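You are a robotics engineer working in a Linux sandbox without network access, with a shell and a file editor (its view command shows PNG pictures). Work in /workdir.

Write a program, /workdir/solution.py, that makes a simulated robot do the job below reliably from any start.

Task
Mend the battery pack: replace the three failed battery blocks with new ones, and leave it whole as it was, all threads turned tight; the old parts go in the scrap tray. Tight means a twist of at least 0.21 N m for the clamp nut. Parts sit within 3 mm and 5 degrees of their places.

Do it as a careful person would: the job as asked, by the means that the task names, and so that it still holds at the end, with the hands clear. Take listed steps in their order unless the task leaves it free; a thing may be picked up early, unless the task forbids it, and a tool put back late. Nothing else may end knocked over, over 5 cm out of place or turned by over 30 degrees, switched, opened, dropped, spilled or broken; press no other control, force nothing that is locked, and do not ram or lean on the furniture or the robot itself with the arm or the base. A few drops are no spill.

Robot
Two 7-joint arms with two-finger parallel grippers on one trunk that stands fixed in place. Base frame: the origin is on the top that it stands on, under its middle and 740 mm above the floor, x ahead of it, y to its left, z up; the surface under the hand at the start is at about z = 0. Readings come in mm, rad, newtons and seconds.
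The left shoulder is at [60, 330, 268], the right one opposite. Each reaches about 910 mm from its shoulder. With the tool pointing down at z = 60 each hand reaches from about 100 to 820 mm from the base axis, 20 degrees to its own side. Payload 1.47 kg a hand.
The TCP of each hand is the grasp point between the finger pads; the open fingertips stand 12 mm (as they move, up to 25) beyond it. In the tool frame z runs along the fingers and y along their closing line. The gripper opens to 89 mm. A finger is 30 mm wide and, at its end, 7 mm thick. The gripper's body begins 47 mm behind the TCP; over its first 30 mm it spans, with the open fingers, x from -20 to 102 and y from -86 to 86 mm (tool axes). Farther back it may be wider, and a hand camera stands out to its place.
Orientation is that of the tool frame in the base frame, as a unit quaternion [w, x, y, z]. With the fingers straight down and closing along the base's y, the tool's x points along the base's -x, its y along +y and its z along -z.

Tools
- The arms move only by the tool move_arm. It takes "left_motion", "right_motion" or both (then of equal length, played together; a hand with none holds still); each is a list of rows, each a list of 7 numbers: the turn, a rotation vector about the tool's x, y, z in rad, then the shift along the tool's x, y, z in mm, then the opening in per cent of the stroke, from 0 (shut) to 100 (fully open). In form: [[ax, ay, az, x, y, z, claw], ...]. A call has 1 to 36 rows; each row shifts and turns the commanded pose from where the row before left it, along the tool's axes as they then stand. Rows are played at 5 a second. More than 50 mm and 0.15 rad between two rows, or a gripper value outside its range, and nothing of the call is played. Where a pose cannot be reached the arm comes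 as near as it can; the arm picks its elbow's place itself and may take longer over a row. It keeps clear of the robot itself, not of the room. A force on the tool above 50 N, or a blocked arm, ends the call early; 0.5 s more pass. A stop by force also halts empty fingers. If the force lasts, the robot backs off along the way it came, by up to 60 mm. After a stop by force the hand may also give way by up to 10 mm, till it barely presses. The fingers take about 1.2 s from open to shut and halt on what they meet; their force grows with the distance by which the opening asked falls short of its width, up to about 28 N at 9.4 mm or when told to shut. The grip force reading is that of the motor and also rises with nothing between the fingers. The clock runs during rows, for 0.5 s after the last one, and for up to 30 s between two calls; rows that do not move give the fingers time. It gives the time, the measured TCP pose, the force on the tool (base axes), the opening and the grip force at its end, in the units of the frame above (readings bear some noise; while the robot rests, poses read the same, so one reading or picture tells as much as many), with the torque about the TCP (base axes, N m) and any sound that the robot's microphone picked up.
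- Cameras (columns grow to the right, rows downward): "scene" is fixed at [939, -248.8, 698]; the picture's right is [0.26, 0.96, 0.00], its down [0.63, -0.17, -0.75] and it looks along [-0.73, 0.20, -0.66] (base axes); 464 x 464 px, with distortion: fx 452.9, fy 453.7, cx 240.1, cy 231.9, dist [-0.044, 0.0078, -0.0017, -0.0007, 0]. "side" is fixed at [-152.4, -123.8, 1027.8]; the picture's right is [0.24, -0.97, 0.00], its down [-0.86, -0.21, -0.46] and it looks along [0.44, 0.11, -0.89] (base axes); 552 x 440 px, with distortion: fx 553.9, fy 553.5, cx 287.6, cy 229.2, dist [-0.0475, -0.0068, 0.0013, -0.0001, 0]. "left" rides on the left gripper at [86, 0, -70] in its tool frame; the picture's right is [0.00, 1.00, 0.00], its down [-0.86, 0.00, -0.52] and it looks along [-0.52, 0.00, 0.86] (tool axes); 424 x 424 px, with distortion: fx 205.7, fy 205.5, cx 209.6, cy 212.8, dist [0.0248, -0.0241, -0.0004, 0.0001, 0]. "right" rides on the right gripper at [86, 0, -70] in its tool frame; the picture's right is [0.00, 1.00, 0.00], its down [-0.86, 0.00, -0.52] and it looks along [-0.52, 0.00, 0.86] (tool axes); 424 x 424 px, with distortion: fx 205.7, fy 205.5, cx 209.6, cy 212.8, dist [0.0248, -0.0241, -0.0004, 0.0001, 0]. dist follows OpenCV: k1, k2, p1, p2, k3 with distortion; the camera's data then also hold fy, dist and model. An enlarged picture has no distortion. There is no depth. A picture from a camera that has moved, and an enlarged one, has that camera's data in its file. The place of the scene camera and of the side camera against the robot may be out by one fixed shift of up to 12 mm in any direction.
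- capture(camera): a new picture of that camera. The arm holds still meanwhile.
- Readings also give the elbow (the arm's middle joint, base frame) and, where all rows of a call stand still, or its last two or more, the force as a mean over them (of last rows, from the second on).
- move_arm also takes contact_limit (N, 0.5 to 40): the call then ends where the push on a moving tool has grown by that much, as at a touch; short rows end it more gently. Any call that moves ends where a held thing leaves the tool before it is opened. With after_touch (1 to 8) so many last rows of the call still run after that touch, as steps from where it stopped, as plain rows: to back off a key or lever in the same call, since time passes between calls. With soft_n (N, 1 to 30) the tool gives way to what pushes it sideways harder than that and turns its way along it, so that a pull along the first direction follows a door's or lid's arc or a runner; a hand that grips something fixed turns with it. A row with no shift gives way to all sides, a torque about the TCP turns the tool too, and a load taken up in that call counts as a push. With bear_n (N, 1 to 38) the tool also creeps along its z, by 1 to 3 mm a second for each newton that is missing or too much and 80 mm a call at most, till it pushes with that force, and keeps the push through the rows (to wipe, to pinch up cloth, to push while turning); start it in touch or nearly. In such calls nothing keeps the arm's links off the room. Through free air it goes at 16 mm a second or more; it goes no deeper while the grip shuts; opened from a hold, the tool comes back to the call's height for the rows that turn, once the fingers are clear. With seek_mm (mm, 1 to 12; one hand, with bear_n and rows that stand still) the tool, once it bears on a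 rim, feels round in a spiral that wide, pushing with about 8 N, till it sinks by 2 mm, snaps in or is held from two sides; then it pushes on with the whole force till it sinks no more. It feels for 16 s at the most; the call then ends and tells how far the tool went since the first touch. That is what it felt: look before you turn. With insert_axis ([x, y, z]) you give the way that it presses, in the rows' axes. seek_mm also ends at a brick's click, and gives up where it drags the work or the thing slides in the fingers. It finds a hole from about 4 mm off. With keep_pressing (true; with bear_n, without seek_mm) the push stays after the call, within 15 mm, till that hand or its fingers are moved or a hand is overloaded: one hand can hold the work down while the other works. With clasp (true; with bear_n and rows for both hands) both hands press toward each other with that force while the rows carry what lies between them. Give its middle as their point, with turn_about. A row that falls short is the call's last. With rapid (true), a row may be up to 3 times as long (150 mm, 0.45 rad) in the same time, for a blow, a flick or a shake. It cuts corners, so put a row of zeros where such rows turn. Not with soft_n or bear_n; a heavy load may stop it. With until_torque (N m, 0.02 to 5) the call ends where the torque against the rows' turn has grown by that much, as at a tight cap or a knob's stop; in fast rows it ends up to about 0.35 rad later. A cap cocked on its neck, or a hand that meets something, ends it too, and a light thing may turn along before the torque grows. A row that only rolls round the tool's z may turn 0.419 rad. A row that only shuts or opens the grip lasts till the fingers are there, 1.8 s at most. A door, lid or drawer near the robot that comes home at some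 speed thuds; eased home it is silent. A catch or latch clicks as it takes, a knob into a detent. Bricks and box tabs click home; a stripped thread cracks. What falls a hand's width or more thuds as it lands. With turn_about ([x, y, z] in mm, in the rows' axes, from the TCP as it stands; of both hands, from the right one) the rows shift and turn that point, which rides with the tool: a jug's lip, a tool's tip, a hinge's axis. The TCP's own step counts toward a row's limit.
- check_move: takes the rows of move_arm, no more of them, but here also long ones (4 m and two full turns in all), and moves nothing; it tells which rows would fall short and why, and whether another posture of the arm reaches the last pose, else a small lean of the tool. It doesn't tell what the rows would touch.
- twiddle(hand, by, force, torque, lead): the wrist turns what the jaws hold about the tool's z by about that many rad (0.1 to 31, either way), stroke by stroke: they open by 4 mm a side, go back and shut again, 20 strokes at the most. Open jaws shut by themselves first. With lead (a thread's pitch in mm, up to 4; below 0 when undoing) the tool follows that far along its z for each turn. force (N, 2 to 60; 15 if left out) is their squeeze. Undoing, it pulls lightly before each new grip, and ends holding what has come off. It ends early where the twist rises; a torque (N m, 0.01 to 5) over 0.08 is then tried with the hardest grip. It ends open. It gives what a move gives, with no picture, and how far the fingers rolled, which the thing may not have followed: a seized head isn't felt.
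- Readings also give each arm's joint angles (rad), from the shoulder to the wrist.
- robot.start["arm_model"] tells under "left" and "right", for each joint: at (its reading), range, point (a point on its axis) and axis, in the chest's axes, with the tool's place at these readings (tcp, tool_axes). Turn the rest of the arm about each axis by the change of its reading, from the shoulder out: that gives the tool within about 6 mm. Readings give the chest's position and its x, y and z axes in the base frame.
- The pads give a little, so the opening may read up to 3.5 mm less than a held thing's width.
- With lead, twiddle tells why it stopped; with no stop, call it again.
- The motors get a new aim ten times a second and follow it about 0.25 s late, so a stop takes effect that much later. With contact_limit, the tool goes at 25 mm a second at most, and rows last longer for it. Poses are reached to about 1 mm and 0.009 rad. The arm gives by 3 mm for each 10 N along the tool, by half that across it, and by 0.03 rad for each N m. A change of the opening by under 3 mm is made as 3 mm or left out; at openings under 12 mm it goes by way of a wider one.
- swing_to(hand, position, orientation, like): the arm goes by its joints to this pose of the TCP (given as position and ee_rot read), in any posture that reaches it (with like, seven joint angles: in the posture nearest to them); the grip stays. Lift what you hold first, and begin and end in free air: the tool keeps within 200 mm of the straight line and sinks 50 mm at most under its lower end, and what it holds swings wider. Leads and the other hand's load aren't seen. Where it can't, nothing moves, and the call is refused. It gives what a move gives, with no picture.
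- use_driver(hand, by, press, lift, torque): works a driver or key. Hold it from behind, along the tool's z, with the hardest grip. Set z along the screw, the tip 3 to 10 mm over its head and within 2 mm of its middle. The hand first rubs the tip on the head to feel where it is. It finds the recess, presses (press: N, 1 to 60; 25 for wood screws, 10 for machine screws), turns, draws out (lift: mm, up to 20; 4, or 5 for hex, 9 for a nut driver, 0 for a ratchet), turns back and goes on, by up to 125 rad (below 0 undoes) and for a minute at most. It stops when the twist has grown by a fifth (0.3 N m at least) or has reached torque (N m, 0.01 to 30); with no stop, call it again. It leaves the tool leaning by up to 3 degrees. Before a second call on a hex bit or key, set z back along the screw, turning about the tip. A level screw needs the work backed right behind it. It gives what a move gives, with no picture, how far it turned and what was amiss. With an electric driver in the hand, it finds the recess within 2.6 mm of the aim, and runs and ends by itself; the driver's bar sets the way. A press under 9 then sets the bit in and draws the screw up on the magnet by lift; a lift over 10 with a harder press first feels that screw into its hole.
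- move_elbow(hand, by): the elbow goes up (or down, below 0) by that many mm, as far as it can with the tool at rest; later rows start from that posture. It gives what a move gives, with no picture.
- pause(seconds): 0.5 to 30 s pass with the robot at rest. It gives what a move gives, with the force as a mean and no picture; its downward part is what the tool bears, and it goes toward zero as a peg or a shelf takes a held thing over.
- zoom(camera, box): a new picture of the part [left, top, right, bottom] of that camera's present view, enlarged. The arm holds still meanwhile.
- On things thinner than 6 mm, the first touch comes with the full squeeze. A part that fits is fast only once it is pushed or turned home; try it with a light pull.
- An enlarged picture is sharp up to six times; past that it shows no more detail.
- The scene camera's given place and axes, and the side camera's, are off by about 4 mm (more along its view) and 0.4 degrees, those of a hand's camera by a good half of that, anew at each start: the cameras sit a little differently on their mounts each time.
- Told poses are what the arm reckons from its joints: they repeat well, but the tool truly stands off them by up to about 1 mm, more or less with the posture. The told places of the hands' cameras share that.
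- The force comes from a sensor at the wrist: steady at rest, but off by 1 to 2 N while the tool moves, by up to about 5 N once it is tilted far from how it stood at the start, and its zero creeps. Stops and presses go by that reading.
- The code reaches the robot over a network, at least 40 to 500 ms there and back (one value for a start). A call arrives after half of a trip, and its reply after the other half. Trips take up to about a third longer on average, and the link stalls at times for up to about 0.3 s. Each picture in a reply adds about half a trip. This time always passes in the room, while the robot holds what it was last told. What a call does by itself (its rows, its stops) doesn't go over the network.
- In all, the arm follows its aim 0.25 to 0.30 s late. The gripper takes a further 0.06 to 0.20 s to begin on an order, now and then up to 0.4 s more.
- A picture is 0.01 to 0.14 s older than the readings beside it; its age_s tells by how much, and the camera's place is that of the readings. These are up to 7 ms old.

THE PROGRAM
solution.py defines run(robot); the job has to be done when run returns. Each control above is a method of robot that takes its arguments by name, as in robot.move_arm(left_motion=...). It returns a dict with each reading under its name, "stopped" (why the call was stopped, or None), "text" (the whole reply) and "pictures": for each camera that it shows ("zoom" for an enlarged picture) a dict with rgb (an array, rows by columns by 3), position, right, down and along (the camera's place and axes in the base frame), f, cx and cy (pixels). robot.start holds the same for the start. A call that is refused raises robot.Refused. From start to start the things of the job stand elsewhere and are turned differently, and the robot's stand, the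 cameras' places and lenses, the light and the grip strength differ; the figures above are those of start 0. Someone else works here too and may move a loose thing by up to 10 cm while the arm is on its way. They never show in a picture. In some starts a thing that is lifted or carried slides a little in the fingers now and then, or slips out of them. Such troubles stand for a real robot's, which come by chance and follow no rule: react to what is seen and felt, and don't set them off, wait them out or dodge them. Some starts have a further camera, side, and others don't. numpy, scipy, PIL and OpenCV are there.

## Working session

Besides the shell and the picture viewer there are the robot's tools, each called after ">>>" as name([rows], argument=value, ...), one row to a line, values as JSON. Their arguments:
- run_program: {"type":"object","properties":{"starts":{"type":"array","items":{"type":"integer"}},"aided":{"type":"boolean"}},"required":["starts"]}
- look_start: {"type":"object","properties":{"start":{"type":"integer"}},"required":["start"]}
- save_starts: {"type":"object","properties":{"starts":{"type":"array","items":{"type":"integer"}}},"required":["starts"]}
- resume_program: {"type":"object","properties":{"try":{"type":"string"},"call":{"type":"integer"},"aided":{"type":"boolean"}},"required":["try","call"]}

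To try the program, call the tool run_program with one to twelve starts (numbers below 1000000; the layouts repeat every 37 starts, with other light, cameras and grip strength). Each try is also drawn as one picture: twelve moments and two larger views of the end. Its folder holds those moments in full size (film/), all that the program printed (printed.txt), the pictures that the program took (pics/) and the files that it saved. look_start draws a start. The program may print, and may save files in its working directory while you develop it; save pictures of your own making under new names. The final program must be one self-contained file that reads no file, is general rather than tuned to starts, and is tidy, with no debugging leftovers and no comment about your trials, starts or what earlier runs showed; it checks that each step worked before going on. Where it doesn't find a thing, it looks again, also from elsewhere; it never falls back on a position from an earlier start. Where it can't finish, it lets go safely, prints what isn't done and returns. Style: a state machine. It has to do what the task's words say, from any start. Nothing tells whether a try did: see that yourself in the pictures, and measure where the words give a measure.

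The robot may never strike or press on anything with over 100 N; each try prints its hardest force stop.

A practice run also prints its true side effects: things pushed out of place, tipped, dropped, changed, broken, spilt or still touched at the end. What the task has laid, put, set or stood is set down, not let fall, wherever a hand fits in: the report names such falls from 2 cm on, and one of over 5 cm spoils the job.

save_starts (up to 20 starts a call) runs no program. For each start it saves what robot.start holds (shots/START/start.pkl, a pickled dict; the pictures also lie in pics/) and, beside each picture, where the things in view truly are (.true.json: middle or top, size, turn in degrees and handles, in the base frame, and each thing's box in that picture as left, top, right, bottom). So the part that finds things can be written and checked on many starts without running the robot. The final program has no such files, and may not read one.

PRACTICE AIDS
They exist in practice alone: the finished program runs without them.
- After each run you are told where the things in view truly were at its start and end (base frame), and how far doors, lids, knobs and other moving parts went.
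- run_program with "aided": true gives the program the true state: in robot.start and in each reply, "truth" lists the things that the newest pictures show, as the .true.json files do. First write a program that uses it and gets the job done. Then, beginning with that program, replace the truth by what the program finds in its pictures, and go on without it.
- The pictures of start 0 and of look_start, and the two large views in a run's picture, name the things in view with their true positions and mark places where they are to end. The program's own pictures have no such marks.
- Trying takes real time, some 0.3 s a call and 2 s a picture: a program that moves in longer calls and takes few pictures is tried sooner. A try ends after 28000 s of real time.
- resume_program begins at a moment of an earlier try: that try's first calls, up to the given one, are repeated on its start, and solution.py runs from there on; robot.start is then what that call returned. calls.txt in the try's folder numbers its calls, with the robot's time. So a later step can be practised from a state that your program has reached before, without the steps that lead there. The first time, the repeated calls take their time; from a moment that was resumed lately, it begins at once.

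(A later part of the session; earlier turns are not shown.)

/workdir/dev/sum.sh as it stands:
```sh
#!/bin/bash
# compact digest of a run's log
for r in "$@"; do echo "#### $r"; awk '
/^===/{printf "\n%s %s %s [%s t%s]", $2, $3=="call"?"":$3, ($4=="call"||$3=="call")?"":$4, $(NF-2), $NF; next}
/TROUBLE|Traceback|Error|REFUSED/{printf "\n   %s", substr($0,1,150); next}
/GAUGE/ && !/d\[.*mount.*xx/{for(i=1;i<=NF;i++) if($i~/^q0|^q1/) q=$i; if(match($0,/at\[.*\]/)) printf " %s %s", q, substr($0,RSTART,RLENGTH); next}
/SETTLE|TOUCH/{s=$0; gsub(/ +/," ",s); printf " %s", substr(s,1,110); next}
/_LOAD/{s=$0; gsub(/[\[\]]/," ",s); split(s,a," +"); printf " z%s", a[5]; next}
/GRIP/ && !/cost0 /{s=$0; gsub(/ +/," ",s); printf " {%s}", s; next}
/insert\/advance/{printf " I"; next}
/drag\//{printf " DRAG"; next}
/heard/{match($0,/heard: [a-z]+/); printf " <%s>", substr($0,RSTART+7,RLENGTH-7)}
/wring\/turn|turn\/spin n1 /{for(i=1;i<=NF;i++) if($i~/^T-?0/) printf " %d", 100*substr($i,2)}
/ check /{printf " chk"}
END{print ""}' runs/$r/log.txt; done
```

```bash
cd /workdir && awk '/=== fit_block new block call 238/,/=== fit_bar/' runs/050_start263/log.txt | cut -c1-230
```

```text
=== fit_block new block call 238 t 492
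   GRIP right new block table cost0 width25.0 open45 steps0 tool[247.5  297.5   61.5   -4.23] lean0 wind78
240 499.2 r travel/fly n25  p[247.2, 297.3, 103.8] y-4.2 j-89 F[-0.2  0.1 -0.3] T0.0 w44.3
   FIT close_in/sight v48 NEW_BLOCK q0.99 d[-2.06  1.41 -0.    0.    0.   -1.86] err[-0.45  0.05 -0.  ] dyaw-0.1 tilt0  
242 500.6 r advance/fly n1  p[244.9, 298.9, 104.2] y-5.8 j-87 F[ 0.   0.  -0.1] T0.01 w44.3
243 503.0 r close_in/advance n6 [4] p[245.5, 298.9, 62.5] y-6.3 j-86 F[-0.1  0.   0. ] T0.01 w44.3
   FIT close_in/sight v49 NEW_BLOCK q0.96 d[-0.12  0.17 -0.   -0.    0.   -0.04] err[-0.56  0.23 -0.  ] dyaw-0.1 tilt0  
245 504.9 r squeeze/set_fingers n1  p[245.5, 298.8, 62.4] y-6.3 j-86 F[-0.1 -0.2  0.2] T0.01 w24.8
246 507.4 r rise/fly n8  p[245.2, 299.0, 158.3] y-6.2 j-88 F[ 0.   0.  -3.7] T0.01 w24.8
247 508.6 r POSTURE move_elbow travel/route p[245.6, 298.6, 157.8] j[ 59.  43.  23.  69. -17.  71. -92.] e[163.8, -117.9, 449.3]
248 509.8 r travel/fly n14  p[245.9, 298.9, 169.5] y-6.2 j-92 F[ 0.1  0.2 -3.4] T0.01 w24.8 right hand out of reach, approached as far as the arm can: row 1 (row 1: the arm would meet the other arm; short by 9.0 mm and 0.0 rad)
!!! TROUBLE fit_block the right arm did not get there
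=== recover  call 248 t 510
249 510.8 r recover/set_fingers n1  p[246.1, 298.9, 169.6] y-6.2 j-92 F[-0.   0.1 -3.5] T0.0 w24.8
250 511.8 r unwind/fly n5  p[246.0, 298.9, 169.6] y-6.2 j-92 F[ 0.   0.  -3.5] T0.01 w24.8 right hand out of reach, approached as far as the arm can: row 1 (row 1: the arm would meet the other arm; short by 37.0 mm and 0.0 rad)
251 513.9 r POSTURE swing_to recover/unwind p[498.2, -53.3, 325.4] j[ 33.   8.   5.  92. -11.  81. -48.] e[135.0, -277.1, 551.1]
252 515.9 r POSTURE swing_to recover/unwind p[379.8, -415.6, 387.7] j[  1. -29. -11. 117.  -6.  90.  -2.] e[-35.9, -343.0, 549.0]
253 516.8 r POSTURE swing_to recover/unwind p[367.6, -425.3, 386.7] j[ -0. -31. -12. 119.  -6.  90.  -0.] e[-45.9, -341.1, 546.1]
=== put_aside new block call 253 t 512
255 522.6 r travel/fly n19  p[480.2, -170.7, 151.3] y-90.3 j-69 F[ 0.   0.2 -3.5] T0.01 w24.8
   BRING_OVER [ 480. -170.    0.  -90.] tilt 0
256 523.5 r advance/fly n1  p[480.3, -170.9, 151.3] y-89.8 j-70 F[ 0.1 -0.1 -3.5] T0.0 w24.8
257 528.3 r set_down/advance n12 [4] p[480.2, -170.4, 62.3] y-89.8 j-70 F[ 0.1  0.  -2.4] T0.01 w24.8 stopped in row 12 (right hand): touch
258 529.9 r let_go/set_fingers n1  p[480.0, -170.4, 62.3] y-89.8 j-70 F[-0.1  0.1 -0.5] T0.01 w44.3
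259 531.5 r rise/fly n4  p[479.9, -170.3, 104.6] y-89.8 j-69 F[-0.1  0.2 -0.1] T0.01 w44.3
   FIT set_down/sight v50 NEW_BLOCK q0.99 d[-0.71 -0.32 -0.   -0.    0.   -0.  ] err[-0.04  1.14 -0.  ] dyaw0.2 tilt0  
=== fit_block new block call 260 t 532
   GRIP right new block table cost0 width25.0 open45 steps0 tool[ 480.29 -170.57   61.5   -89.84] lean0 wind111
262 533.5 r travel/fly n2  p[480.8, -171.1, 103.0] y-89.8 j-69 F[-0.2  0.1  0.1] T0.0 w44.3
   FIT close_in/sight v51 NEW_BLOCK q0.98 d[-0.64 -0.19 -0.   -0.    0.   -0.01] err[ 0.09  1.07 -0.  ] dyaw0.2 tilt0  
264 534.9 r advance/fly n1  p[479.9, -170.5, 103.2] y-89.8 j-69 F[-0.3  0.   0. ] T0.01 w44.3
265 537.3 r close_in/advance n6 [4] p[480.5, -170.7, 61.2] y-89.8 j-70 F[0.  0.2 0. ] T0.01 w44.3
   FIT close_in/sight v52 NEW_BLOCK q0.95 d[-0.7  -0.16 -0.   -0.    0.    0.01] err[ 0.13  1.13 -0.  ] dyaw0.2 tilt0  
267 539.5 r squeeze/set_fingers n1  p[480.7, -170.7, 61.6] y-89.8 j-70 F[0.  0.2 0.1] T-0.01 w24.8
268 541.9 r rise/fly n8  p[480.1, -170.8, 158.0] y-89.8 j-70 F[-0.3  0.2 -3.5] T0.0 w24.8
269 545.4 r travel/fly n13  p[365.1, -165.2, 151.1] y-0.2 j-150 F[ 0.   0.1 -3.3] T0.01 w24.8
   FIT insert/see_load v53 NEW_BLOCK q0.94 d[ 0.01  0.55 -0.21 -0.    0.03  0.07] err[-1.01  0.46  0.29] dyaw-0.2 tilt0  
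   FIT insert/see_load v53 NEW_BLOCK q0.94 d[ 0.02  0.55  3.79 -0.    0.03  0.07] err[-1.    0.46  0.29] dyaw-0.2 tilt0  
   FIT insert/see_load v53 NEW_BLOCK q0.11 d[-0.01 -0.17 -0.04 -0.   -0.   -0.02] err[-1.04 -0.22 -7.54] dyaw-0.3 tilt0  
   FIT insert/see_load v53 NEW_BLOCK q0.04 d[-0.   -0.   -0.45 -0.   -0.    0.02] err[ -1.04  -0.04 -11.96] dyaw-0.2 tilt0  
   SEE_LOAD [ 0.14  0.    0.31  0.   -0.    0.  ]
271 550.0 r insert/advance n22 [4] p[365.0, -165.1, 83.7] y-0.2 j-151 F[ 0.  -0.3 -3.1] T0.03 w24.8 stopped in row 13 (right hand): touch
272 552.0 r rise/fly n6  p[365.3, -164.8, 156.0] y-0.2 j-150 F[-0.1  0.  -3.5] T0.0 w24.8
273 553.3 r travel/fly n2  p[364.6, -163.4, 151.6] y0.2 j-151 F[-0.1  0.1 -3.5] T0.01 w24.8
   FIT insert/see_load v54 NEW_BLOCK q0.94 d[ 0.01  0.51  0.13 -0.    0.03  0.05] err[-0.51  0.22 -0.08] dyaw0.3 tilt0  
   FIT insert/see_load v54 NEW_BLOCK q0.94 d[ 0.02  0.51  4.12 -0.    0.03  0.05] err[-0.5   0.22 -0.09] dyaw0.3 tilt0  
   FIT insert/see_load v54 NEW_BLOCK q0.09 d[-0.   -0.12  0.23 -0.   -0.   -0.01] err[-0.54 -0.37 -7.98] dyaw0.2 tilt0  
   FIT insert/see_load v54 NEW_BLOCK q0.04 d[-0.   -0.01 -0.11 -0.   -0.    0.01] err[ -0.54  -0.25 -12.32] dyaw0.2 tilt0  
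   SEE_LOAD [ 0.14  0.    0.19  0.   -0.    0.  ]
275 557.7 r insert/advance n23 [4] p[364.7, -163.5, 84.9] y0.2 j-151 F[-0.6 -0.7 -1.6] T-0.04 w24.8 stopped in row 13 (right hand): touch
276 559.8 r rise/fly n6  p[365.0, -163.7, 156.7] y0.2 j-150 F[ 0.   0.2 -3.6] T0.0 w24.8
277 561.0 r travel/fly n2  p[364.7, -166.3, 151.6] y0.1 j-151 F[-0.2  0.1 -3.1] T0.01 w24.8
   FIT insert/see_load v55 NEW_BLOCK q0.94 d[ 0.05  0.65  0.13 -0.    0.05  0.05] err[-0.36  0.36  0.04] dyaw0.2 tilt0  
   FIT insert/see_load v55 NEW_BLOCK q0.94 d[ 0.05  0.65  4.13 -0.    0.05  0.05] err[-0.36  0.36  0.04] dyaw0.2 tilt0  
   FIT insert/see_load v55 NEW_BLOCK q0.09 d[-0.01 -0.21  0.35 -0.   -0.   -0.07] err[-0.44 -0.51 -7.74] dyaw0.0 tilt0  
   FIT insert/see_load v55 NEW_BLOCK q0.04 d[-0.01  0.   -0.11 -0.   -0.01  0.01] err[ -0.45  -0.3  -12.2 ] dyaw0.1 tilt0  
   SEE_LOAD [ 0.14  0.    0.06  0.   -0.    0.  ]
279 565.5 r insert/advance n23 [4] p[364.8, -165.6, 83.6] y0.1 j-151 F[-0.2  0.3 -3.5] T0.0 w24.8 stopped in row 13 (right hand): touch
280 567.6 r rise/fly n6  p[364.5, -166.0, 156.2] y0.2 j-151 F[-0.1  0.  -3.3] T0.01 w24.8
281 568.8 r travel/fly n2  p[366.2, -164.2, 151.8] y0.2 j-150 F[ 0.1  0.2 -3.4] T0.01 w24.8
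   FIT insert/see_load v56 NEW_BLOCK q0.94 d[ 0.01  0.4  -0.35 -0.    0.03 -0.04] err[-0.85  0.26 -0.1 ] dyaw0.2 tilt0  
   FIT insert/see_load v56 NEW_BLOCK q0.94 d[ 0.02  0.4   3.64 -0.    0.03 -0.04] err[-0.85  0.26 -0.11] dyaw0.2 tilt0  
   FIT insert/see_load v56 NEW_BLOCK q0.01 d[-0.01 -0.09 -0.25 -0.   -0.    0.  ] err[-0.87 -0.22 -8.01] dyaw0.2 tilt0  
   FIT insert/see_load v56 NEW_BLOCK q0.04 d[-0.   -0.01 -0.58  0.   -0.    0.01] err[ -0.86  -0.13 -12.33] dyaw0.2 tilt0  
   SEE_LOAD [ 0.14  0.    0.4   0.   -0.    0.  ]
283 573.2 r insert/advance n22 [4] p[365.7, -164.6, 84.3] y-0.3 j-151 F[-0.4  0.2 -3.1] T0.01 w24.8 stopped in row 12 (right hand): touch
284 575.2 r rise/fly n6  p[366.0, -164.4, 157.3] y-0.3 j-150 F[ 0.   0.1 -3.3] T0.0 w24.8
285 576.5 r travel/fly n2  p[363.5, -164.3, 152.1] y-0.3 j-150 F[-0.4  0.1 -3.3] T0.01 w24.8
   FIT insert/see_load v57 NEW_BLOCK q0.94 d[ 0.02  0.67  0.4  -0.    0.03  0.02] err[-0.65  0.37 -0.4 ] dyaw-0.3 tilt0  
   FIT insert/see_load v57 NEW_BLOCK q0.94 d[ 0.03  0.67  4.39 -0.    0.03  0.02] err[-0.64  0.37 -0.41] dyaw-0.3 tilt0  
   FIT insert/see_load v57 NEW_BLOCK q0.04 d[-0.01  0.   -3.85  0.   -0.    0.01] err[ -0.73  -0.3  -12.65] dyaw-0.3 tilt0  
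   FIT insert/see_load v57 NEW_BLOCK q0.04 d[-0.01  0.01  0.13 -0.   -0.    0.01] err[ -0.73  -0.29 -12.68] dyaw-0.3 tilt0  
   SEE_LOAD [ 0.14  0.    0.    0.   -0.    0.  ]
287 581.2 r insert/advance n23 [4] p[364.1, -164.6, 83.5] y-0.2 j-150 F[-0.3 -0.6 -3.6] T0.03 w24.8 stopped in row 14 (right hand): touch
288 583.2 r rise/fly n6  p[363.5, -164.4, 156.1] y-0.2 j-150 F[-0.2  0.  -3.4] T0.01 w24.8
289 584.4 r travel/fly n2  p[365.4, -164.4, 151.4] y1.1 j-151 F[ 0.   0.2 -3.4] T0.01 w24.8
   FIT insert/see_load v58 NEW_BLOCK q0.94 d[-0.02  0.63 -0.19 -0.    0.    0.14] err[-0.94  0.17 -0.29] dyaw0.3 tilt0  
   FIT insert/see_load v58 NEW_BLOCK q0.94 d[-0.02  0.63  3.8  -0.    0.    0.14] err[-0.94  0.16 -0.3 ] dyaw0.3 tilt0  
   FIT insert/see_load v58 NEW_BLOCK q0.10 d[-0.01 -0.13 -0.09 -0.   -0.01 -0.11] err[-0.97 -0.61 -8.19] dyaw0.0 tilt0  
   FIT insert/see_load v58 NEW_BLOCK q0.04 d[-0.   -0.02 -0.44  0.   -0.    0.01] err[ -0.99  -0.51 -12.55] dyaw0.2 tilt0  
   SEE_LOAD [ 0.14  0.    0.19  0.   -0.    0.  ]
291 588.9 r insert/advance n22 [4] p[365.8, -164.4, 84.5] y1.1 j-152 F[-0.6 -0.1 -2.8] T-0.01 w24.8 stopped in row 12 (right hand): touch
292 591.0 r rise/fly n6  p[364.9, -164.4, 156.9] y1.6 j-152 F[ 0.   0.1 -3.7] T0.0 w24.8
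293 592.2 r travel/fly n2  p[365.4, -164.1, 152.1] y-1.4 j-149 F[ 0.1  0.1 -3.6] T0.01 w24.8
   FIT insert/see_load v59 NEW_BLOCK q0.94 d[-0.02  0.44 -0.2  -0.    0.01  0.03] err[-0.8   0.23  0.21] dyaw-0.3 tilt0  
   FIT insert/see_load v59 NEW_BLOCK q0.94 d[-0.01  0.44  3.79 -0.    0.01  0.03] err[-0.79  0.22  0.2 ] dyaw-0.3 tilt0  
   FIT insert/see_load v59 NEW_BLOCK q0.10 d[-0.01 -0.2   0.07 -0.   -0.   -0.05] err[-0.83 -0.44 -7.52] dyaw-0.4 tilt0  
   FIT insert/see_load v59 NEW_BLOCK q0.04 d[-0.   -0.01 -0.45  0.   -0.    0.01] err[ -0.82  -0.27 -12.04] dyaw-0.4 tilt0  
   SEE_LOAD [ 0.14  0.    0.39  0.   -0.    0.  ]
295 596.6 r insert/advance n22 [4] p[364.9, -163.8, 85.8] y-1.4 j-149 F[-0.1 -0.3 -2.9] T0.03 w24.8 stopped in row 12 (right hand): touch
296 598.6 r rise/fly n6  p[364.9, -164.9, 158.1] y-1.4 j-149 F[-0.1  0.2 -3.4] T0.0 w24.8
297 599.9 r travel/fly n2  p[366.0, -163.2, 151.7] y0.1 j-150 F[-0.1  0.1 -3.2] T0.01 w24.8
   FIT insert/see_load v60 NEW_BLOCK q0.94 d[ 0.01  0.51  0.27 -0.    0.03 -0.02] err[-1.11  0.36  0.08] dyaw0.1 tilt0  
   FIT insert/see_load v60 NEW_BLOCK q0.94 d[ 0.02  0.51  4.27 -0.    0.03 -0.02] err[-1.1   0.36  0.07] dyaw0.1 tilt0  
   FIT insert/see_load v60 NEW_BLOCK q0.04 d[-0.01 -0.   -3.98  0.   -0.    0.01] err[ -1.15  -0.12 -12.17] dyaw0.1 tilt0  
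   FIT insert/see_load v60 NEW_BLOCK q0.04 d[-0.01 -0.01 -0.   -0.   -0.    0.01] err[ -1.14  -0.12 -12.19] dyaw0.1 tilt0  
   SEE_LOAD [ 0.14  0.    0.12  0.   -0.    0.  ]
299 604.2 r insert/advance n23 [4] p[366.3, -163.4, 84.9] y0.1 j-151 F[-0.1 -0.1 -2.9] T0.01 w24.8 stopped in row 12 (right hand): touch
300 606.2 r rise/fly n6  p[366.4, -163.1, 157.5] y0.1 j-150 F[ 0.   0.1 -3.6] T0.0 w24.8
301 607.5 r travel/fly n2  p[366.0, -165.2, 151.4] y0.1 j-151 F[ 0.   0.  -3.4] T0.01 w24.8
   FIT insert/see_load v61 NEW_BLOCK q0.94 d[ 0.05  0.66  0.17 -0.    0.05 -0.02] err[-1.06 -0.49 -0.05] dyaw0.1 tilt0  
   FIT insert/see_load v61 NEW_BLOCK q0.94 d[ 0.05  0.66  4.16 -0.    0.05 -0.02] err[-1.05 -0.49 -0.06] dyaw0.1 tilt0  
   FIT insert/see_load v61 NEW_BLOCK q0.09 d[-0.01 -0.15  0.36 -0.   -0.   -0.04] err[-1.14 -1.28 -7.86] dyaw0.1 tilt0  
   FIT insert/see_load v61 NEW_BLOCK q0.04 d[-0.01  0.   -0.1  -0.   -0.01 -0.01] err[ -1.15  -1.12 -12.32] dyaw0.1 tilt0  
   SEE_LOAD [ 0.14  0.   -0.05  0.   -0.    0.  ]
303 611.8 r insert/advance n23 [4] p[366.1, -165.7, 84.7] y-0.0 j-151 F[-0.6 -0.1 -3. ] T-0.01 w24.8 stopped in row 13 (right hand): touch
304 613.8 r rise/fly n6  p[366.0, -166.0, 157.5] y0.1 j-151 F[-0.1  0.1 -3.5] T0.0 w24.8
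305 615.1 r travel/fly n2  p[364.3, -163.4, 151.6] y-0.3 j-149 F[-0.1  0.  -3.3] T0.01 w24.8
   FIT insert/see_load v62 NEW_BLOCK q0.95 d[ 0.02  0.5  -0.37 -0.    0.04 -0.01] err[-0.9  -0.07 -0.22] dyaw-0.4 tilt0  
   FIT insert/see_load v62 NEW_BLOCK q0.95 d[ 0.03  0.5   3.62 -0.    0.04 -0.01] err[-0.9  -0.07 -0.23] dyaw-0.4 tilt0  
   FIT insert/see_load v62 NEW_BLOCK q0.10 d[-0.01 -0.17 -0.19 -0.   -0.   -0.03] err[-0.99 -0.79 -8.03] dyaw-0.4 tilt0  
   FIT insert/see_load v62 NEW_BLOCK q0.05 d[-0.01 -0.02 -0.74 -0.   -0.01 -0.  ] err[ -1.02  -0.67 -12.59] dyaw-0.3 tilt0  
   SEE_LOAD [ 0.14  0.    0.32  0.   -0.    0.  ]
307 619.7 r insert/advance n22 [4] p[364.0, -164.1, 84.1] y-0.3 j-150 F[-0.2 -0.2 -3.4] T0.0 w24.8 stopped in row 13 (right hand): touch
308 621.7 r rise/fly n6  p[363.6, -163.1, 156.8] y-0.3 j-150 F[-0.1  0.  -3.7] T0.02 w24.8
309 622.9 r travel/fly n2  p[363.5, -165.6, 151.8] y-0.3 j-150 F[-0.1  0.2 -3.2] T0.01 w24.8
   FIT insert/see_load v63 NEW_BLOCK q0.95 d[ 0.02  0.88  0.35 -0.    0.04  0.04] err[-0.64  0.34  0.33] dyaw-0.3 tilt0  
   FIT insert/see_load v63 NEW_BLOCK q0.95 d[ 0.03  0.88  4.34 -0.    0.03  0.04] err[-0.64  0.34  0.32] dyaw-0.3 tilt0  
   FIT insert/see_load v63 NEW_BLOCK q0.05 d[-0.02 -0.01 -3.95 -0.   -0.   -0.02] err[ -0.73  -0.52 -11.97] dyaw-0.4 tilt0  
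   FIT insert/see_load v63 NEW_BLOCK q0.05 d[-0.01 -0.    0.02 -0.   -0.   -0.02] err[ -0.73  -0.52 -12.  ] dyaw-0.4 tilt0  
   SEE_LOAD [ 0.14  0.   -0.03  0.   -0.    0.  ]
311 629.2 r insert/advance n23 [4] p[363.9, -165.6, 68.0] y0.1 j-151 F[ 0.3  0.1 -2.7] T0.01 w24.8 stopped in row 22 (right hand): touch
312 630.8 r let_go/set_fingers n1  p[363.7, -165.7, 68.0] y0.1 j-151 F[ 0.  -0.  -0.2] T0.01 w28.4
313 632.5 r rise/fly n5  p[364.0, -165.3, 122.2] y0.1 j-150 F[0. 0. 0.] T0.01 w28.4
   FIT fit_block/sight v64 NEW_BLOCK q0.99 d[-0.56 -0.53 -0.   -0.    0.    0.17] err[-0.78  0.02 -0.  ] dyaw0.1 tilt0  
=== fit_block new block call 314 t 632
315 638.5 r travel/fly n19  p[330.4, -498.7, 379.9] y-92.1 j-107 F[-0.1  0.1  0. ] T0.01 w28.4
   GRIP left new block table cost0 width25.0 open45 steps0 tool[330.   202.5   61.5   57.18] lean0 wind82
317 643.4 l travel/fly n15  p[330.9, 202.7, 102.9] y57.2 j-107 F[0.3 0.  0.6] T0.0 w45.4
   FIT close_in/sight v65 NEW_BLOCK q0.99 d[ 1.45 -2.4  -0.   -0.   -0.    3.23] err[ 0.19  0.58 -0.  ] dyaw0.4 tilt0  
319 644.8 l advance/fly n1  p[327.9, 203.2, 102.9] y60.5 j-104 F[ 0.  -0.4  0.2] T0.01 w45.4
320 647.2 l close_in/advance n6 [4] p[327.6, 202.5, 61.6] y60.4 j-102 F[ 0.3 -0.2  0.3] T0.0 w45.4
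   FIT close_in/sight v66 NEW_BLOCK q0.94 d[ 0.28  0.07 -0.   -0.   -0.   -0.07] err[ 0.12  0.31 -0.  ] dyaw0.3 tilt0  
322 649.1 l squeeze/set_fingers n1  p[327.6, 202.5, 61.7] y60.4 j-102 F[ 0.2 -0.2  0.3] T-0.06 w24.8
323 651.6 l rise/fly n8  p[327.4, 203.1, 157.1] y60.4 j-105 F[ 0.  -0.1 -3.3] T0.01 w24.8
324 656.1 l travel/fly n17  p[365.1, -38.1, 152.0] y179.8 j61 F[ 0.3  0.  -2.9] T0.0 w24.8
   FIT insert/see_load v67 NEW_BLOCK q0.98 d[-0.01  0.23 -0.23  0.   -0.02  0.07] err[0.14 0.13 0.07] dyaw-0.2 tilt0  
   FIT insert/see_load v67 NEW_BLOCK q0.98 d[-0.02  0.23  3.75  0.   -0.02  0.07] err[0.13 0.13 0.05] dyaw-0.2 tilt0  
   FIT insert/see_load v67 NEW_BLOCK q0.14 d[ 0.04 -0.73 -1.23 -0.    0.   -0.43] err[ 0.17 -0.83 -8.93] dyaw-0.7 tilt0  
   FIT insert/see_load v67 NEW_BLOCK q0.03 d[ 0.    0.   -1.16 -0.    0.   -0.  ] err[  0.12  -0.1  -12.86] dyaw-0.2 tilt0  
   SEE_LOAD [0.13 0.   0.45 0.   0.1  0.  ]
326 662.6 l insert/advance n22 [4] p[365.9, -38.2, 67.9] y179.8 j70 F[ 0.4 -0.1 -2.3] T0.01 w24.8 stopped in row 22 (left hand): touch
327 664.1 l let_go/set_fingers n1  p[365.9, -38.3, 67.9] y-179.7 j70 F[ 0.2  0.  -0.3] T0.01 w28.4
328 665.7 l rise/fly n4  p[364.9, -38.0, 109.3] y-179.7 j66 F[ 0.  -0.3  0. ] T-0.01 w28.4
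   FIT fit_block/sight v68 NEW_BLOCK q0.99 d[ 1.21  0.21 -0.    0.   -0.   -0.22] err[ 0.43  0.66 -0.  ] dyaw-0.2 tilt0  
=== fit_block new block call 329 t 666
330 667.6 l POSTURE move_elbow can_go/route p[366.0, -38.4, 109.9] j[  8.  15.  44. 124. -14.  46.  61.] e[166.9, 277.8, 541.0]
   GRIP left new block table cost0 width25.0 open45 steps0 tool[ 375.   392.5   61.5 -135.3] lean0 wind213
332 671.4 l travel/fly n13  p[375.4, 393.0, 103.2] y-135.1 j29 F[ 0.3 -0.1  0.2] T0.0 w45.7
   FIT close_in/sight v69 NEW_BLOCK q0.99 d[-2.78 -1.56  0.   -0.   -0.   -2.03] err[0.88 0.57 0.  ] dyaw-0.3 tilt0  
334 672.7 l advance/fly n1  p[375.9, 395.4, 103.1] y-137.3 j27 F[0.1 0.1 0.4] T0.01 w45.7
335 675.1 l close_in/advance n6 [4] p[376.0, 395.1, 61.2] y-137.3 j28 F[ 0.2 -0.1  0.3] T0.0 w45.7
   FIT close_in/sight v70 NEW_BLOCK q0.96 d[-0.04 -0.12  0.   -0.    0.   -0.01] err[0.83 0.68 0.  ] dyaw-0.3 tilt0  
337 677.1 l squeeze/set_fingers n1  p[376.1, 395.1, 61.5] y-137.3 j28 F[0.2 0.2 0.3] T0.01 w24.8
338 679.5 l rise/fly n8  p[375.2, 395.3, 157.3] y-137.3 j27 F[ 0.2  0.2 -3.2] T0.0 w24.8
339 686.5 l travel/fly n30  p[365.6, 45.3, 152.0] y0.3 j-138 F[ 0.   0.4 -3.4] T-0.01 w24.8
   FIT insert/see_load v71 NEW_BLOCK q0.95 d[ 0.02 -0.15 -3.1  -0.    0.03 -0.11] err[-0.58  0.15  0.4 ] dyaw0.2 tilt0  
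   FIT insert/see_load v71 NEW_BLOCK q0.95 d[ 0.03 -0.15  0.88 -0.    0.03 -0.11] err[-0.58  0.15  0.39] dyaw0.2 tilt0  
   FIT insert/see_load v71 NEW_BLOCK q0.95 d[ 0.04 -0.15  4.87 -0.    0.03 -0.11] err[-0.58  0.15  0.37] dyaw0.2 tilt0  
   FIT insert/see_load v71 NEW_BLOCK q0.03 d[-0.    0.07  0.77 -0.   -0.   -0.03] err[-0.66  0.37 -7.73] dyaw0.3 tilt0  
   SEE_LOAD [ 0.15  0.    3.1   0.   -0.11  0.  ]
341 691.0 l insert/advance n22 [4] p[365.7, 45.5, 86.6] y-0.1 j-137 F[-0.3  0.2 -3.5] T0.0 w24.8 stopped in row 13 (left hand): touch
342 693.0 l rise/fly n6  p[365.9, 46.2, 159.3] y-0.1 j-138 F[ 0.   0.  -3.5] T-0.01 w24.8
343 694.3 l travel/fly n2  p[365.4, 46.4, 154.8] y-0.2 j-138 F[ 0.1 -0.1 -3.1] T0.0 w24.8
   FIT insert/see_load v72 NEW_BLOCK q0.96 d[0.07 0.01 0.27 0.   0.06 0.03] err[-0.66  0.41  0.46] dyaw-0.2 tilt0  
   FIT insert/see_load v72 NEW_BLOCK q0.96 d[0.08 0.02 4.26 0.   0.06 0.03] err[-0.66  0.42  0.45] dyaw-0.2 tilt0  
   FIT insert/see_load v72 NEW_BLOCK q0.13 d[-0.01 -0.29  0.32 -0.   -0.   -0.11] err[-0.79  0.11 -7.48] dyaw-0.3 tilt0  
   FIT insert/see_load v72 NEW_BLOCK q0.03 d[-0.01 -0.02 -1.04  0.   -0.    0.  ] err[ -0.8    0.38 -12.85] dyaw-0.2 tilt0  
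   SEE_LOAD [ 0.15  0.    2.84  0.   -0.11  0.  ]
345 698.8 l insert/advance n23 [4] p[365.5, 46.0, 86.8] y-0.2 j-137 F[-0.6 -0.2 -3.7] T0.0 w24.8 stopped in row 13 (left hand): touch
346 700.8 l rise/fly n6  p[365.5, 46.4, 159.9] y-0.2 j-138 F[-0.1  0.3 -3.5] T0.0 w24.8
347 702.0 l travel/fly n2  p[365.1, 44.2, 154.8] y-0.2 j-138 F[ 0.2  0.2 -3.2] T0.0 w24.8
   FIT insert/see_load v73 NEW_BLOCK q0.96 d[0.09 0.07 0.33 0.   0.07 0.01] err[-0.93  0.27  0.8 ] dyaw-0.2 tilt0  
   FIT insert/see_load v73 NEW_BLOCK q0.96 d[0.1  0.07 4.32 0.   0.07 0.01] err[-0.93  0.27  0.79] dyaw-0.2 tilt0  
   FIT insert/see_load v73 NEW_BLOCK q0.13 d[-0.   -0.38  0.4  -0.    0.   -0.2 ] err[-1.08 -0.18 -7.14] dyaw-0.4 tilt0  
   FIT insert/see_load v73 NEW_BLOCK q0.04 d[-0.01 -0.03 -0.96  0.   -0.    0.01] err[ -1.1    0.17 -12.49] dyaw-0.2 tilt0  
   SEE_LOAD [ 0.15  0.    2.5   0.   -0.11  0.  ]
349 706.5 l insert/advance n23 [4] p[365.7, 44.6, 87.2] y0.5 j-136 F[-0.3  0.2 -3.1] T-0.02 w24.8 stopped in row 13 (left hand): touch
350 708.5 l rise/fly n6  p[365.3, 44.8, 159.7] y0.5 j-138 F[-0.1 -0.1 -3.4] T0.0 w24.8
351 709.8 l travel/fly n2  p[367.0, 45.8, 153.7] y0.5 j-138 F[ 0.2  0.1 -3.5] T0.0 w24.8
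   FIT insert/see_load v74 NEW_BLOCK q0.96 d[-0.   -0.1  -0.54  0.    0.02 -0.09] err[-0.16  0.69  0.16] dyaw0.4 tilt0  
   FIT insert/see_load v74 NEW_BLOCK q0.96 d[ 0.   -0.1   3.46  0.    0.02 -0.09] err[-0.16  0.69  0.16] dyaw0.4 tilt0  
   FIT insert/see_load v74 NEW_BLOCK q0.06 d[-0.01  0.03 -0.76 -0.   -0.01  0.02] err[-0.19  0.83 -8.06] dyaw0.5 tilt0  
   FIT insert/see_load v74 NEW_BLOCK q0.03 d[-0.01 -0.01 -1.86 -0.   -0.   -0.01] err[ -0.2    0.79 -13.16] dyaw0.5 tilt0  
   SEE_LOAD [ 0.15  0.    3.04  0.   -0.11  0.  ]
353 714.2 l insert/advance n22 [4] p[366.4, 45.7, 87.7] y-0.1 j-137 F[-0.6  0.1 -2.8] T0.02 w24.8 stopped in row 12 (left hand): touch
354 716.2 l rise/fly n6  p[366.4, 45.6, 160.5] y-0.1 j-138 F[-0.1  0.1 -3.4] T0.01 w24.8
355 717.5 l travel/fly n2  p[364.8, 45.2, 154.3] y-0.1 j-138 F[ 0.1  0.6 -3.1] T0.0 w24.8
   FIT insert/see_load v75 NEW_BLOCK q0.98 d[ 0.06  0.32 -6.2   0.    0.06 -0.04] err[-0.27  0.52  0.56] dyaw-0.2 tilt0  
   FIT insert/see_load v75 NEW_BLOCK q0.98 d[ 0.07  0.32 -2.21  0.    0.06 -0.04] err[-0.27  0.52  0.55] dyaw-0.2 tilt0  
   FIT insert/see_load v75 NEW_BLOCK q0.98 d[ 0.08  0.32  1.78  0.    0.06 -0.04] err[-0.27  0.52  0.54] dyaw-0.2 tilt0  
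   FIT insert/see_load v75 NEW_BLOCK q0.05 d[ 0.01 -0.11  1.68 -0.    0.   -0.02] err[-0.38  0.09 -3.56] dyaw-0.1 tilt0  
   SEE_LOAD [ 0.15  0.    9.24  0.   -0.11  0.  ]
357 723.7 l insert/advance n22 [4] p[365.1, 45.2, 77.3] y-0.1 j-136 F[ 0.3  0.  -2.4] T0.0 w24.8 stopped in row 22 (left hand): touch
358 725.2 l let_go/set_fingers n1  p[365.1, 45.2, 77.3] y-0.1 j-136 F[ 0.2  0.  -0.3] T0.01 w28.4
359 726.8 l rise/fly n4  p[364.4, 44.7, 119.8] y-0.1 j-137 F[ 0.1 -0.1 -0.1] T0.01 w28.4
   FIT fit_block/sight v76 NEW_BLOCK q0.98 d[ 0.12 -0.22  0.   -0.    0.   -0.15] err[0.34 0.23 0.  ] dyaw-0.1 tilt0  
=== fit_bar red bus bar call 360 t 727
```

```bash
cd /workdir && for r in runs/04[567]_* runs/050_*; do b=$(basename $r); echo -n "$b "; dev/sum.sh $b | awk '/^fit_block/{n=gsub(/ I/,""); if(n) printf "B%d ",n} /^fit_bar/{n=gsub(/ I/,""); if(n) printf "%s%d ",substr($2,1,1),n} /^start_nut/{n=gsub(/ I/,""); if(n) printf "n%d ",n} END{print ""}'; done; cat src/b_models.py | head -150
```

```text
045_start186 B1 B1 B3 r4 b1 c1 n1 n1 
045_start187 B1 B1 B1 r1 b1 c1 n2 n1 
045_start188 B1 B1 B1 r1 b1 c1 n1 n1 
045_start189 B1 B1 B1 r1 b1 c1 n1 n1 
045_start190 B1 B1 B3 r1 b1 c1 n1 n1 
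045_start191 B1 B1 B1 r1 b1 c1 n1 n1 
045_start192 B3 B1 B3 r1 b3 c13 c13 c1 n1 n1 
045_start193 B1 B1 B1 r1 b1 c1 n1 n1 
045_start194 B1 B1 B1 r1 b1 c1 n1 n1 
045_start195 B1 B1 B1 r2 b1 c1 n1 n1 
045_start196 B3 B1 B1 r1 b1 c1 n1 n1 
045_start197 B1 B1 B1 r1 b1 c1 n1 n1 
046_start198 B1 B1 B1 r2 b1 c3 n1 n1 
046_start199 B1 B1 B1 r1 b1 c1 n1 n1 
046_start200 B1 B4 B3 r1 b1 c1 n1 n1 
046_start201 B1 B1 B1 r2 b1 c1 n1 n1 
046_start202 B13 B11 B1 B3 r1 b4 c1 n1 n1 
046_start203 B1 B1 B1 r1 b2 c1 n1 n1 
046_start204 B1 B1 B3 r1 b1 c1 n1 n1 
046_start222 B2 B3 B1 r1 b7 c1 n1 n1 
046_start223 B1 B1 B1 r1 b3 c1 n1 n1 
046_start224 B1 B1 B5 r2 b1 c1 n1 n2 
046_start225 B1 B1 B1 r1 b1 c1 n1 n1 
046_start226 B1 B2 B1 r1 b1 c1 n1 n1 
047_start227 B2 B1 B2 r1 b1 c1 n1 n1 
047_start228 B2 B1 B1 r2 b4 c1 n1 n1 
047_start229 B1 B1 B1 r1 b1 c1 n1 n1 
047_start230 B1 B1 B1 r1 b3 c1 n1 n1 
047_start231 B1 B1 B1 r1 b4 c1 n1 n1 
047_start232 B1 B1 B1 r1 b1 c1 n1 n1 
047_start233 B1 B1 B1 r1 b1 c1 n1 n1 
047_start234 B1 B1 B1 r1 b1 c1 n1 n1 
047_start235 B5 B1 B1 r1 b1 c1 n1 n1 
047_start236 B1 B1 B1 r1 b1 c1 n1 n1 
047_start237 B1 B1 B1 r1 b1 c1 n1 n1 
047_start238 B1 B1 B1 r1 b1 c1 n1 n1 
050_start20 B1 B1 B1 r1 b1 c1 n1 n1 
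050_start263 B11 B1 B5 r1 b1 c1 n1 n1 
050_start264 B1 B5 B1 r1 b1 c1 n1 n1 
050_start27 B1 B1 B1 r1 b2 c1 n1 n1 


# ---------------------------------------------------------------- the gripper

WRIST_POINT = (0, 0, -247)      # where the wrist bends, in the tool frame
STROKE = 88.8                   # the opening at 100 per cent


def fingertip(opening):
    """How far the fingertips stand beyond the TCP."""
    return 25 - 13 * (max(opening - 20, 0) / 69) ** 2


def gripper_solids(opening):
    """What the hand's camera sees of the gripper, as convex solids in the tool frame."""
    half, tip = opening / 2, fingertip(opening)
    solids = [box((-22, 22), (-60, 60), (-66, -43))]
    for side in (-1, 1):
        solids.append(np.r_[box((-16, 16), (side * (half - 0.3), side * (half + 8)), (tip + 1, tip + 1)),
                            box((-16, 16), (side * (half - 0.3), side * (half + 16)), (tip - 45, tip - 8))])
        solids.append(np.r_[box((-19, 19), (side * half, side * (half + 26)), (tip - 55, tip - 38)),
                            box((-19, 19), (side * 10, side * (55 + 0.4 * half)), (-60, -55))])
    return solids


@cache
def gripper_points(opening):
    """Points on the hull of the gripper and wrist, in the tool frame."""
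    half, tip, wide = opening / 2, fingertip(opening), 50 + 0.41 * opening
    points = [outline((-22, 22), (-wide, wide), z) for z in (-47, -62)]
    points += [outline((22, 104), (-45, 45), -47), outline((-45, 110), (-50, 50), -90, 20)]
    points += [ring(0, 0, z, radius) for z, radius in ((-140, 55), (-200, 55), (-270, 70))]
    for side, z in product((-1, 1), np.linspace(tip, -38, 8)):
        thick = np.interp(-z, (-tip, 9 - tip, 35 - tip, 30), (7, 14.5, 16, 42))
        points.append(outline((-15, 15), (side * half, side * (half + thick)), z))
    return np.vstack(points)


# ---------------------------------------------------------------- the parts

SLOTS = (-105, -63, -21, 21, 63, 105)   # along the pack
STUD, RAIL = 140, 38                    # studs and pins along the pack; bus bars across it
FLOOR, BLOCK_TOP, BAR_SEAT, PIN_TOP, TRAY_FLOOR = 6, 68, 72, 82, 4
NUT_SEAT, NUT_START, STUD_TOP = 76, 83, 86
THREAD, POCKET = 1.25, 17               # the nuts' pitch; the depth of a block's pocket
MATERIALS = ('table', 'plain', 'pale', 'red', 'orange', 'yellow', 'green', 'any')

# The tool's pose in a part's frame, the width between the fingers, a cost that is 0 for the part's usual grip,
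# and the ways to put the part down with it, as (steps left until it stands, pose), the best first.
Grip = namedtuple('Grip', 'pose width cost rests')


def slab(material, x, y, z, rounded=False):
    """A solid from a pair of limits, or a half width, for each axis; a rounded one is an upright cylinder."""
    low, high = np.transpose([sorted(limits) if np.ndim(limits) else (-limits, limits) for limits in (x, y, z)])
    return np.r_[(low + high) / 2, (high - low) / 2, rounded, MATERIALS.index(material)]


def rod(material, x, y, z, radius):
    return slab(material, (x - radius, x + radius), (y - radius, y + radius), z, True)


def can_lay(steps, T, grip, width):
    """Whether a grip lets the hand put a part down at T. To draw a bar over, it has to lean to that side."""
    tool = T @ grip
    lowest = apply(tool, gripper_points(round(width) + (3 if steps % 1 else 6)))[:, 2].min()
    if steps % 1:
        return within_lean(tool) and lowest > -1 and width > 11 and abs(grip[0, 0]) > 0.99 and tool[1, 2] * T[2, 1] < 0
    return within_lean(tool) and lowest > 1


class Model:
    """The shape and look of a kind of part. Its frame stands on its foot, with x along it toward the red end or side.

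    solids: its body, from slab and rod. marks: convex outlines or single edges to fit, each with its channel.
    pattern: rectangles (material, x, y, length, width, weight) as seen from above at the height face.
    period: the turn after which it looks the same. hold: the TCP's height and the width at its usual grip, and
    its weight in N. rests: the ways to put it down, as (steps left until it stands, roll, pitch).
    studs: the height and the span of two studs on its top, by which it can be taken where no other grip fits.
    """

    def __init__(self, solids, marks, pattern, face, period, hold=(0, 0, 0), rests=(), studs=None):
        self.solids, self.marks, self.pattern, self.face, self.period = np.array(solids), marks, pattern, face, period
        (self.height, self.width, self.weight), self.studs = hold, studs
        self.turns = range(0, 360, 30 if period < 90 else 180)
        self.half = (abs(self.solids[:, :3]) + self.solids[:, 3:6]).max(0) * (1, 1, 0.5)
        self.centre = np.array([0, 0, self.half[2]])
        self.corners = self.centre + self.half * box((-1, 1), (-1, 1), (-1, 1))
        self.rests = [(steps, pose(pitch=pitch) @ pose(**{'yaw' if period < 90 else 'roll': roll}))
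                      for steps, roll, pitch in rests]

    def gap(self, points):
        """How far points in its frame lie outside its body."""
        offset = abs(points[..., None, :] - self.solids[:, :3])
        radial = np.hypot(offset[..., :1], offset[..., 1:2]) * (1, 0, 0) + offset * (0, 0, 1)
        return outside(np.where(self.solids[:, 6:7] > 0, radial, offset) - self.solids[:, 3:6]).min(-1)

    def cast(self, origin, rays):
        """How far along the rays its body is first met, all solids taken as boxes, and the material there."""
        rays = np.float32(rays + 1e-7)[..., None, :]
        middle, reach = np.float32(self.solids[:, :3] - origin) / rays, np.float32(self.solids[:, 3:6]) / abs(rays)
        near, far = (middle - reach).max(-1), (middle + reach).min(-1)
        near[(near > far) | (near < 0)] = np.inf
        return near.min(-1), self.solids[near.argmin(-1), 7]

    @cached_property
    def skin(self):
        """Points spread evenly over its surface in no order, as rows of place, normal times area, and material."""
        step, rows = np.sqrt((self.solids[:, 3:6].prod(1, keepdims=True) / self.solids[:, 3:6]).sum() / 700), []
        for solid, axis, side in product(self.solids, range(3), (-1, 1)):
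            cells = [np.linspace(-1, 1, 2 * int(2 * half / step) + 3)[1::2] for half in solid[3:6]]
            cells[axis] = [side]
            unit = np.array(list(product(*cells)), float)
            normal = np.tile(side * np.eye(3)[axis], (len(unit), 1))
            area = 4 * solid[3:6].prod() / solid[3 + axis] / len(unit) * (np.pi / 4 if solid[6] else 1)
            if solid[6]:
                unit[:, :2] *= (abs(unit[:, :2]).max(1) / np.hypot(unit[:, 0], unit[:, 1] + 1e-9))[:, None]
                normal = normal if axis == 2 else unit * (1, 1, 0)
            points = solid[:3] + unit * solid[3:6]
            exposed = self.gap(points + 0.05 * normal) > 0
            rows.append(np.c_[points, area * normal, np.full(len(unit), solid[7])][exposed])
        return np.random.default_rng(0).permutation(np.vstack(rows))

    def stance(self, attitude):
        """Its pose when it lies in an attitude with its middle over the origin."""
        x, y, _ = apply(attitude, self.centre)
        return pose(-x, -y, -apply(attitude, self.skin[:, :3])[:, 2].min()) @ attitude

    def nearest_rest(self, T):
        return max(self.rests, key=lambda rest: rest[1][2, :3] @ T[2, :3])

    def flattened(self, T, floor):
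        """The poses near T in which it lies by itself on a floor at some height."""
        middle, poses = apply(T, self.centre), []
        for steps, attitude in self.rests:
            up = T[:3, :3] @ attitude[2, :3]
            if steps % 1 == 0 and up[2] > 0.3:
                turn = Rotation.align_vectors((0, 0, 1), up)[0].as_rotvec(degrees=True)
                height = floor + apply(self.stance(attitude), self.centre)[2]
                poses.append(twist([*middle[:2], height, *turn]) @ pose(*-middle) @ T)
        return np.array(poses)

    @cached_property
    def usual_grips(self):
        return [Grip(pose(z=self.height, yaw=turn) @ DOWN, self.width, 0, [(0, np.eye(4))]) for turn in self.turns]

    @cached_property
    def other_grips(self):
        """All grips at which both pads meet enough of it, and with which it can be put down again."""
        closings = [pose(yaw=turn) for turn in self.turns] + [pose(roll=90), pose(roll=-90)]
```

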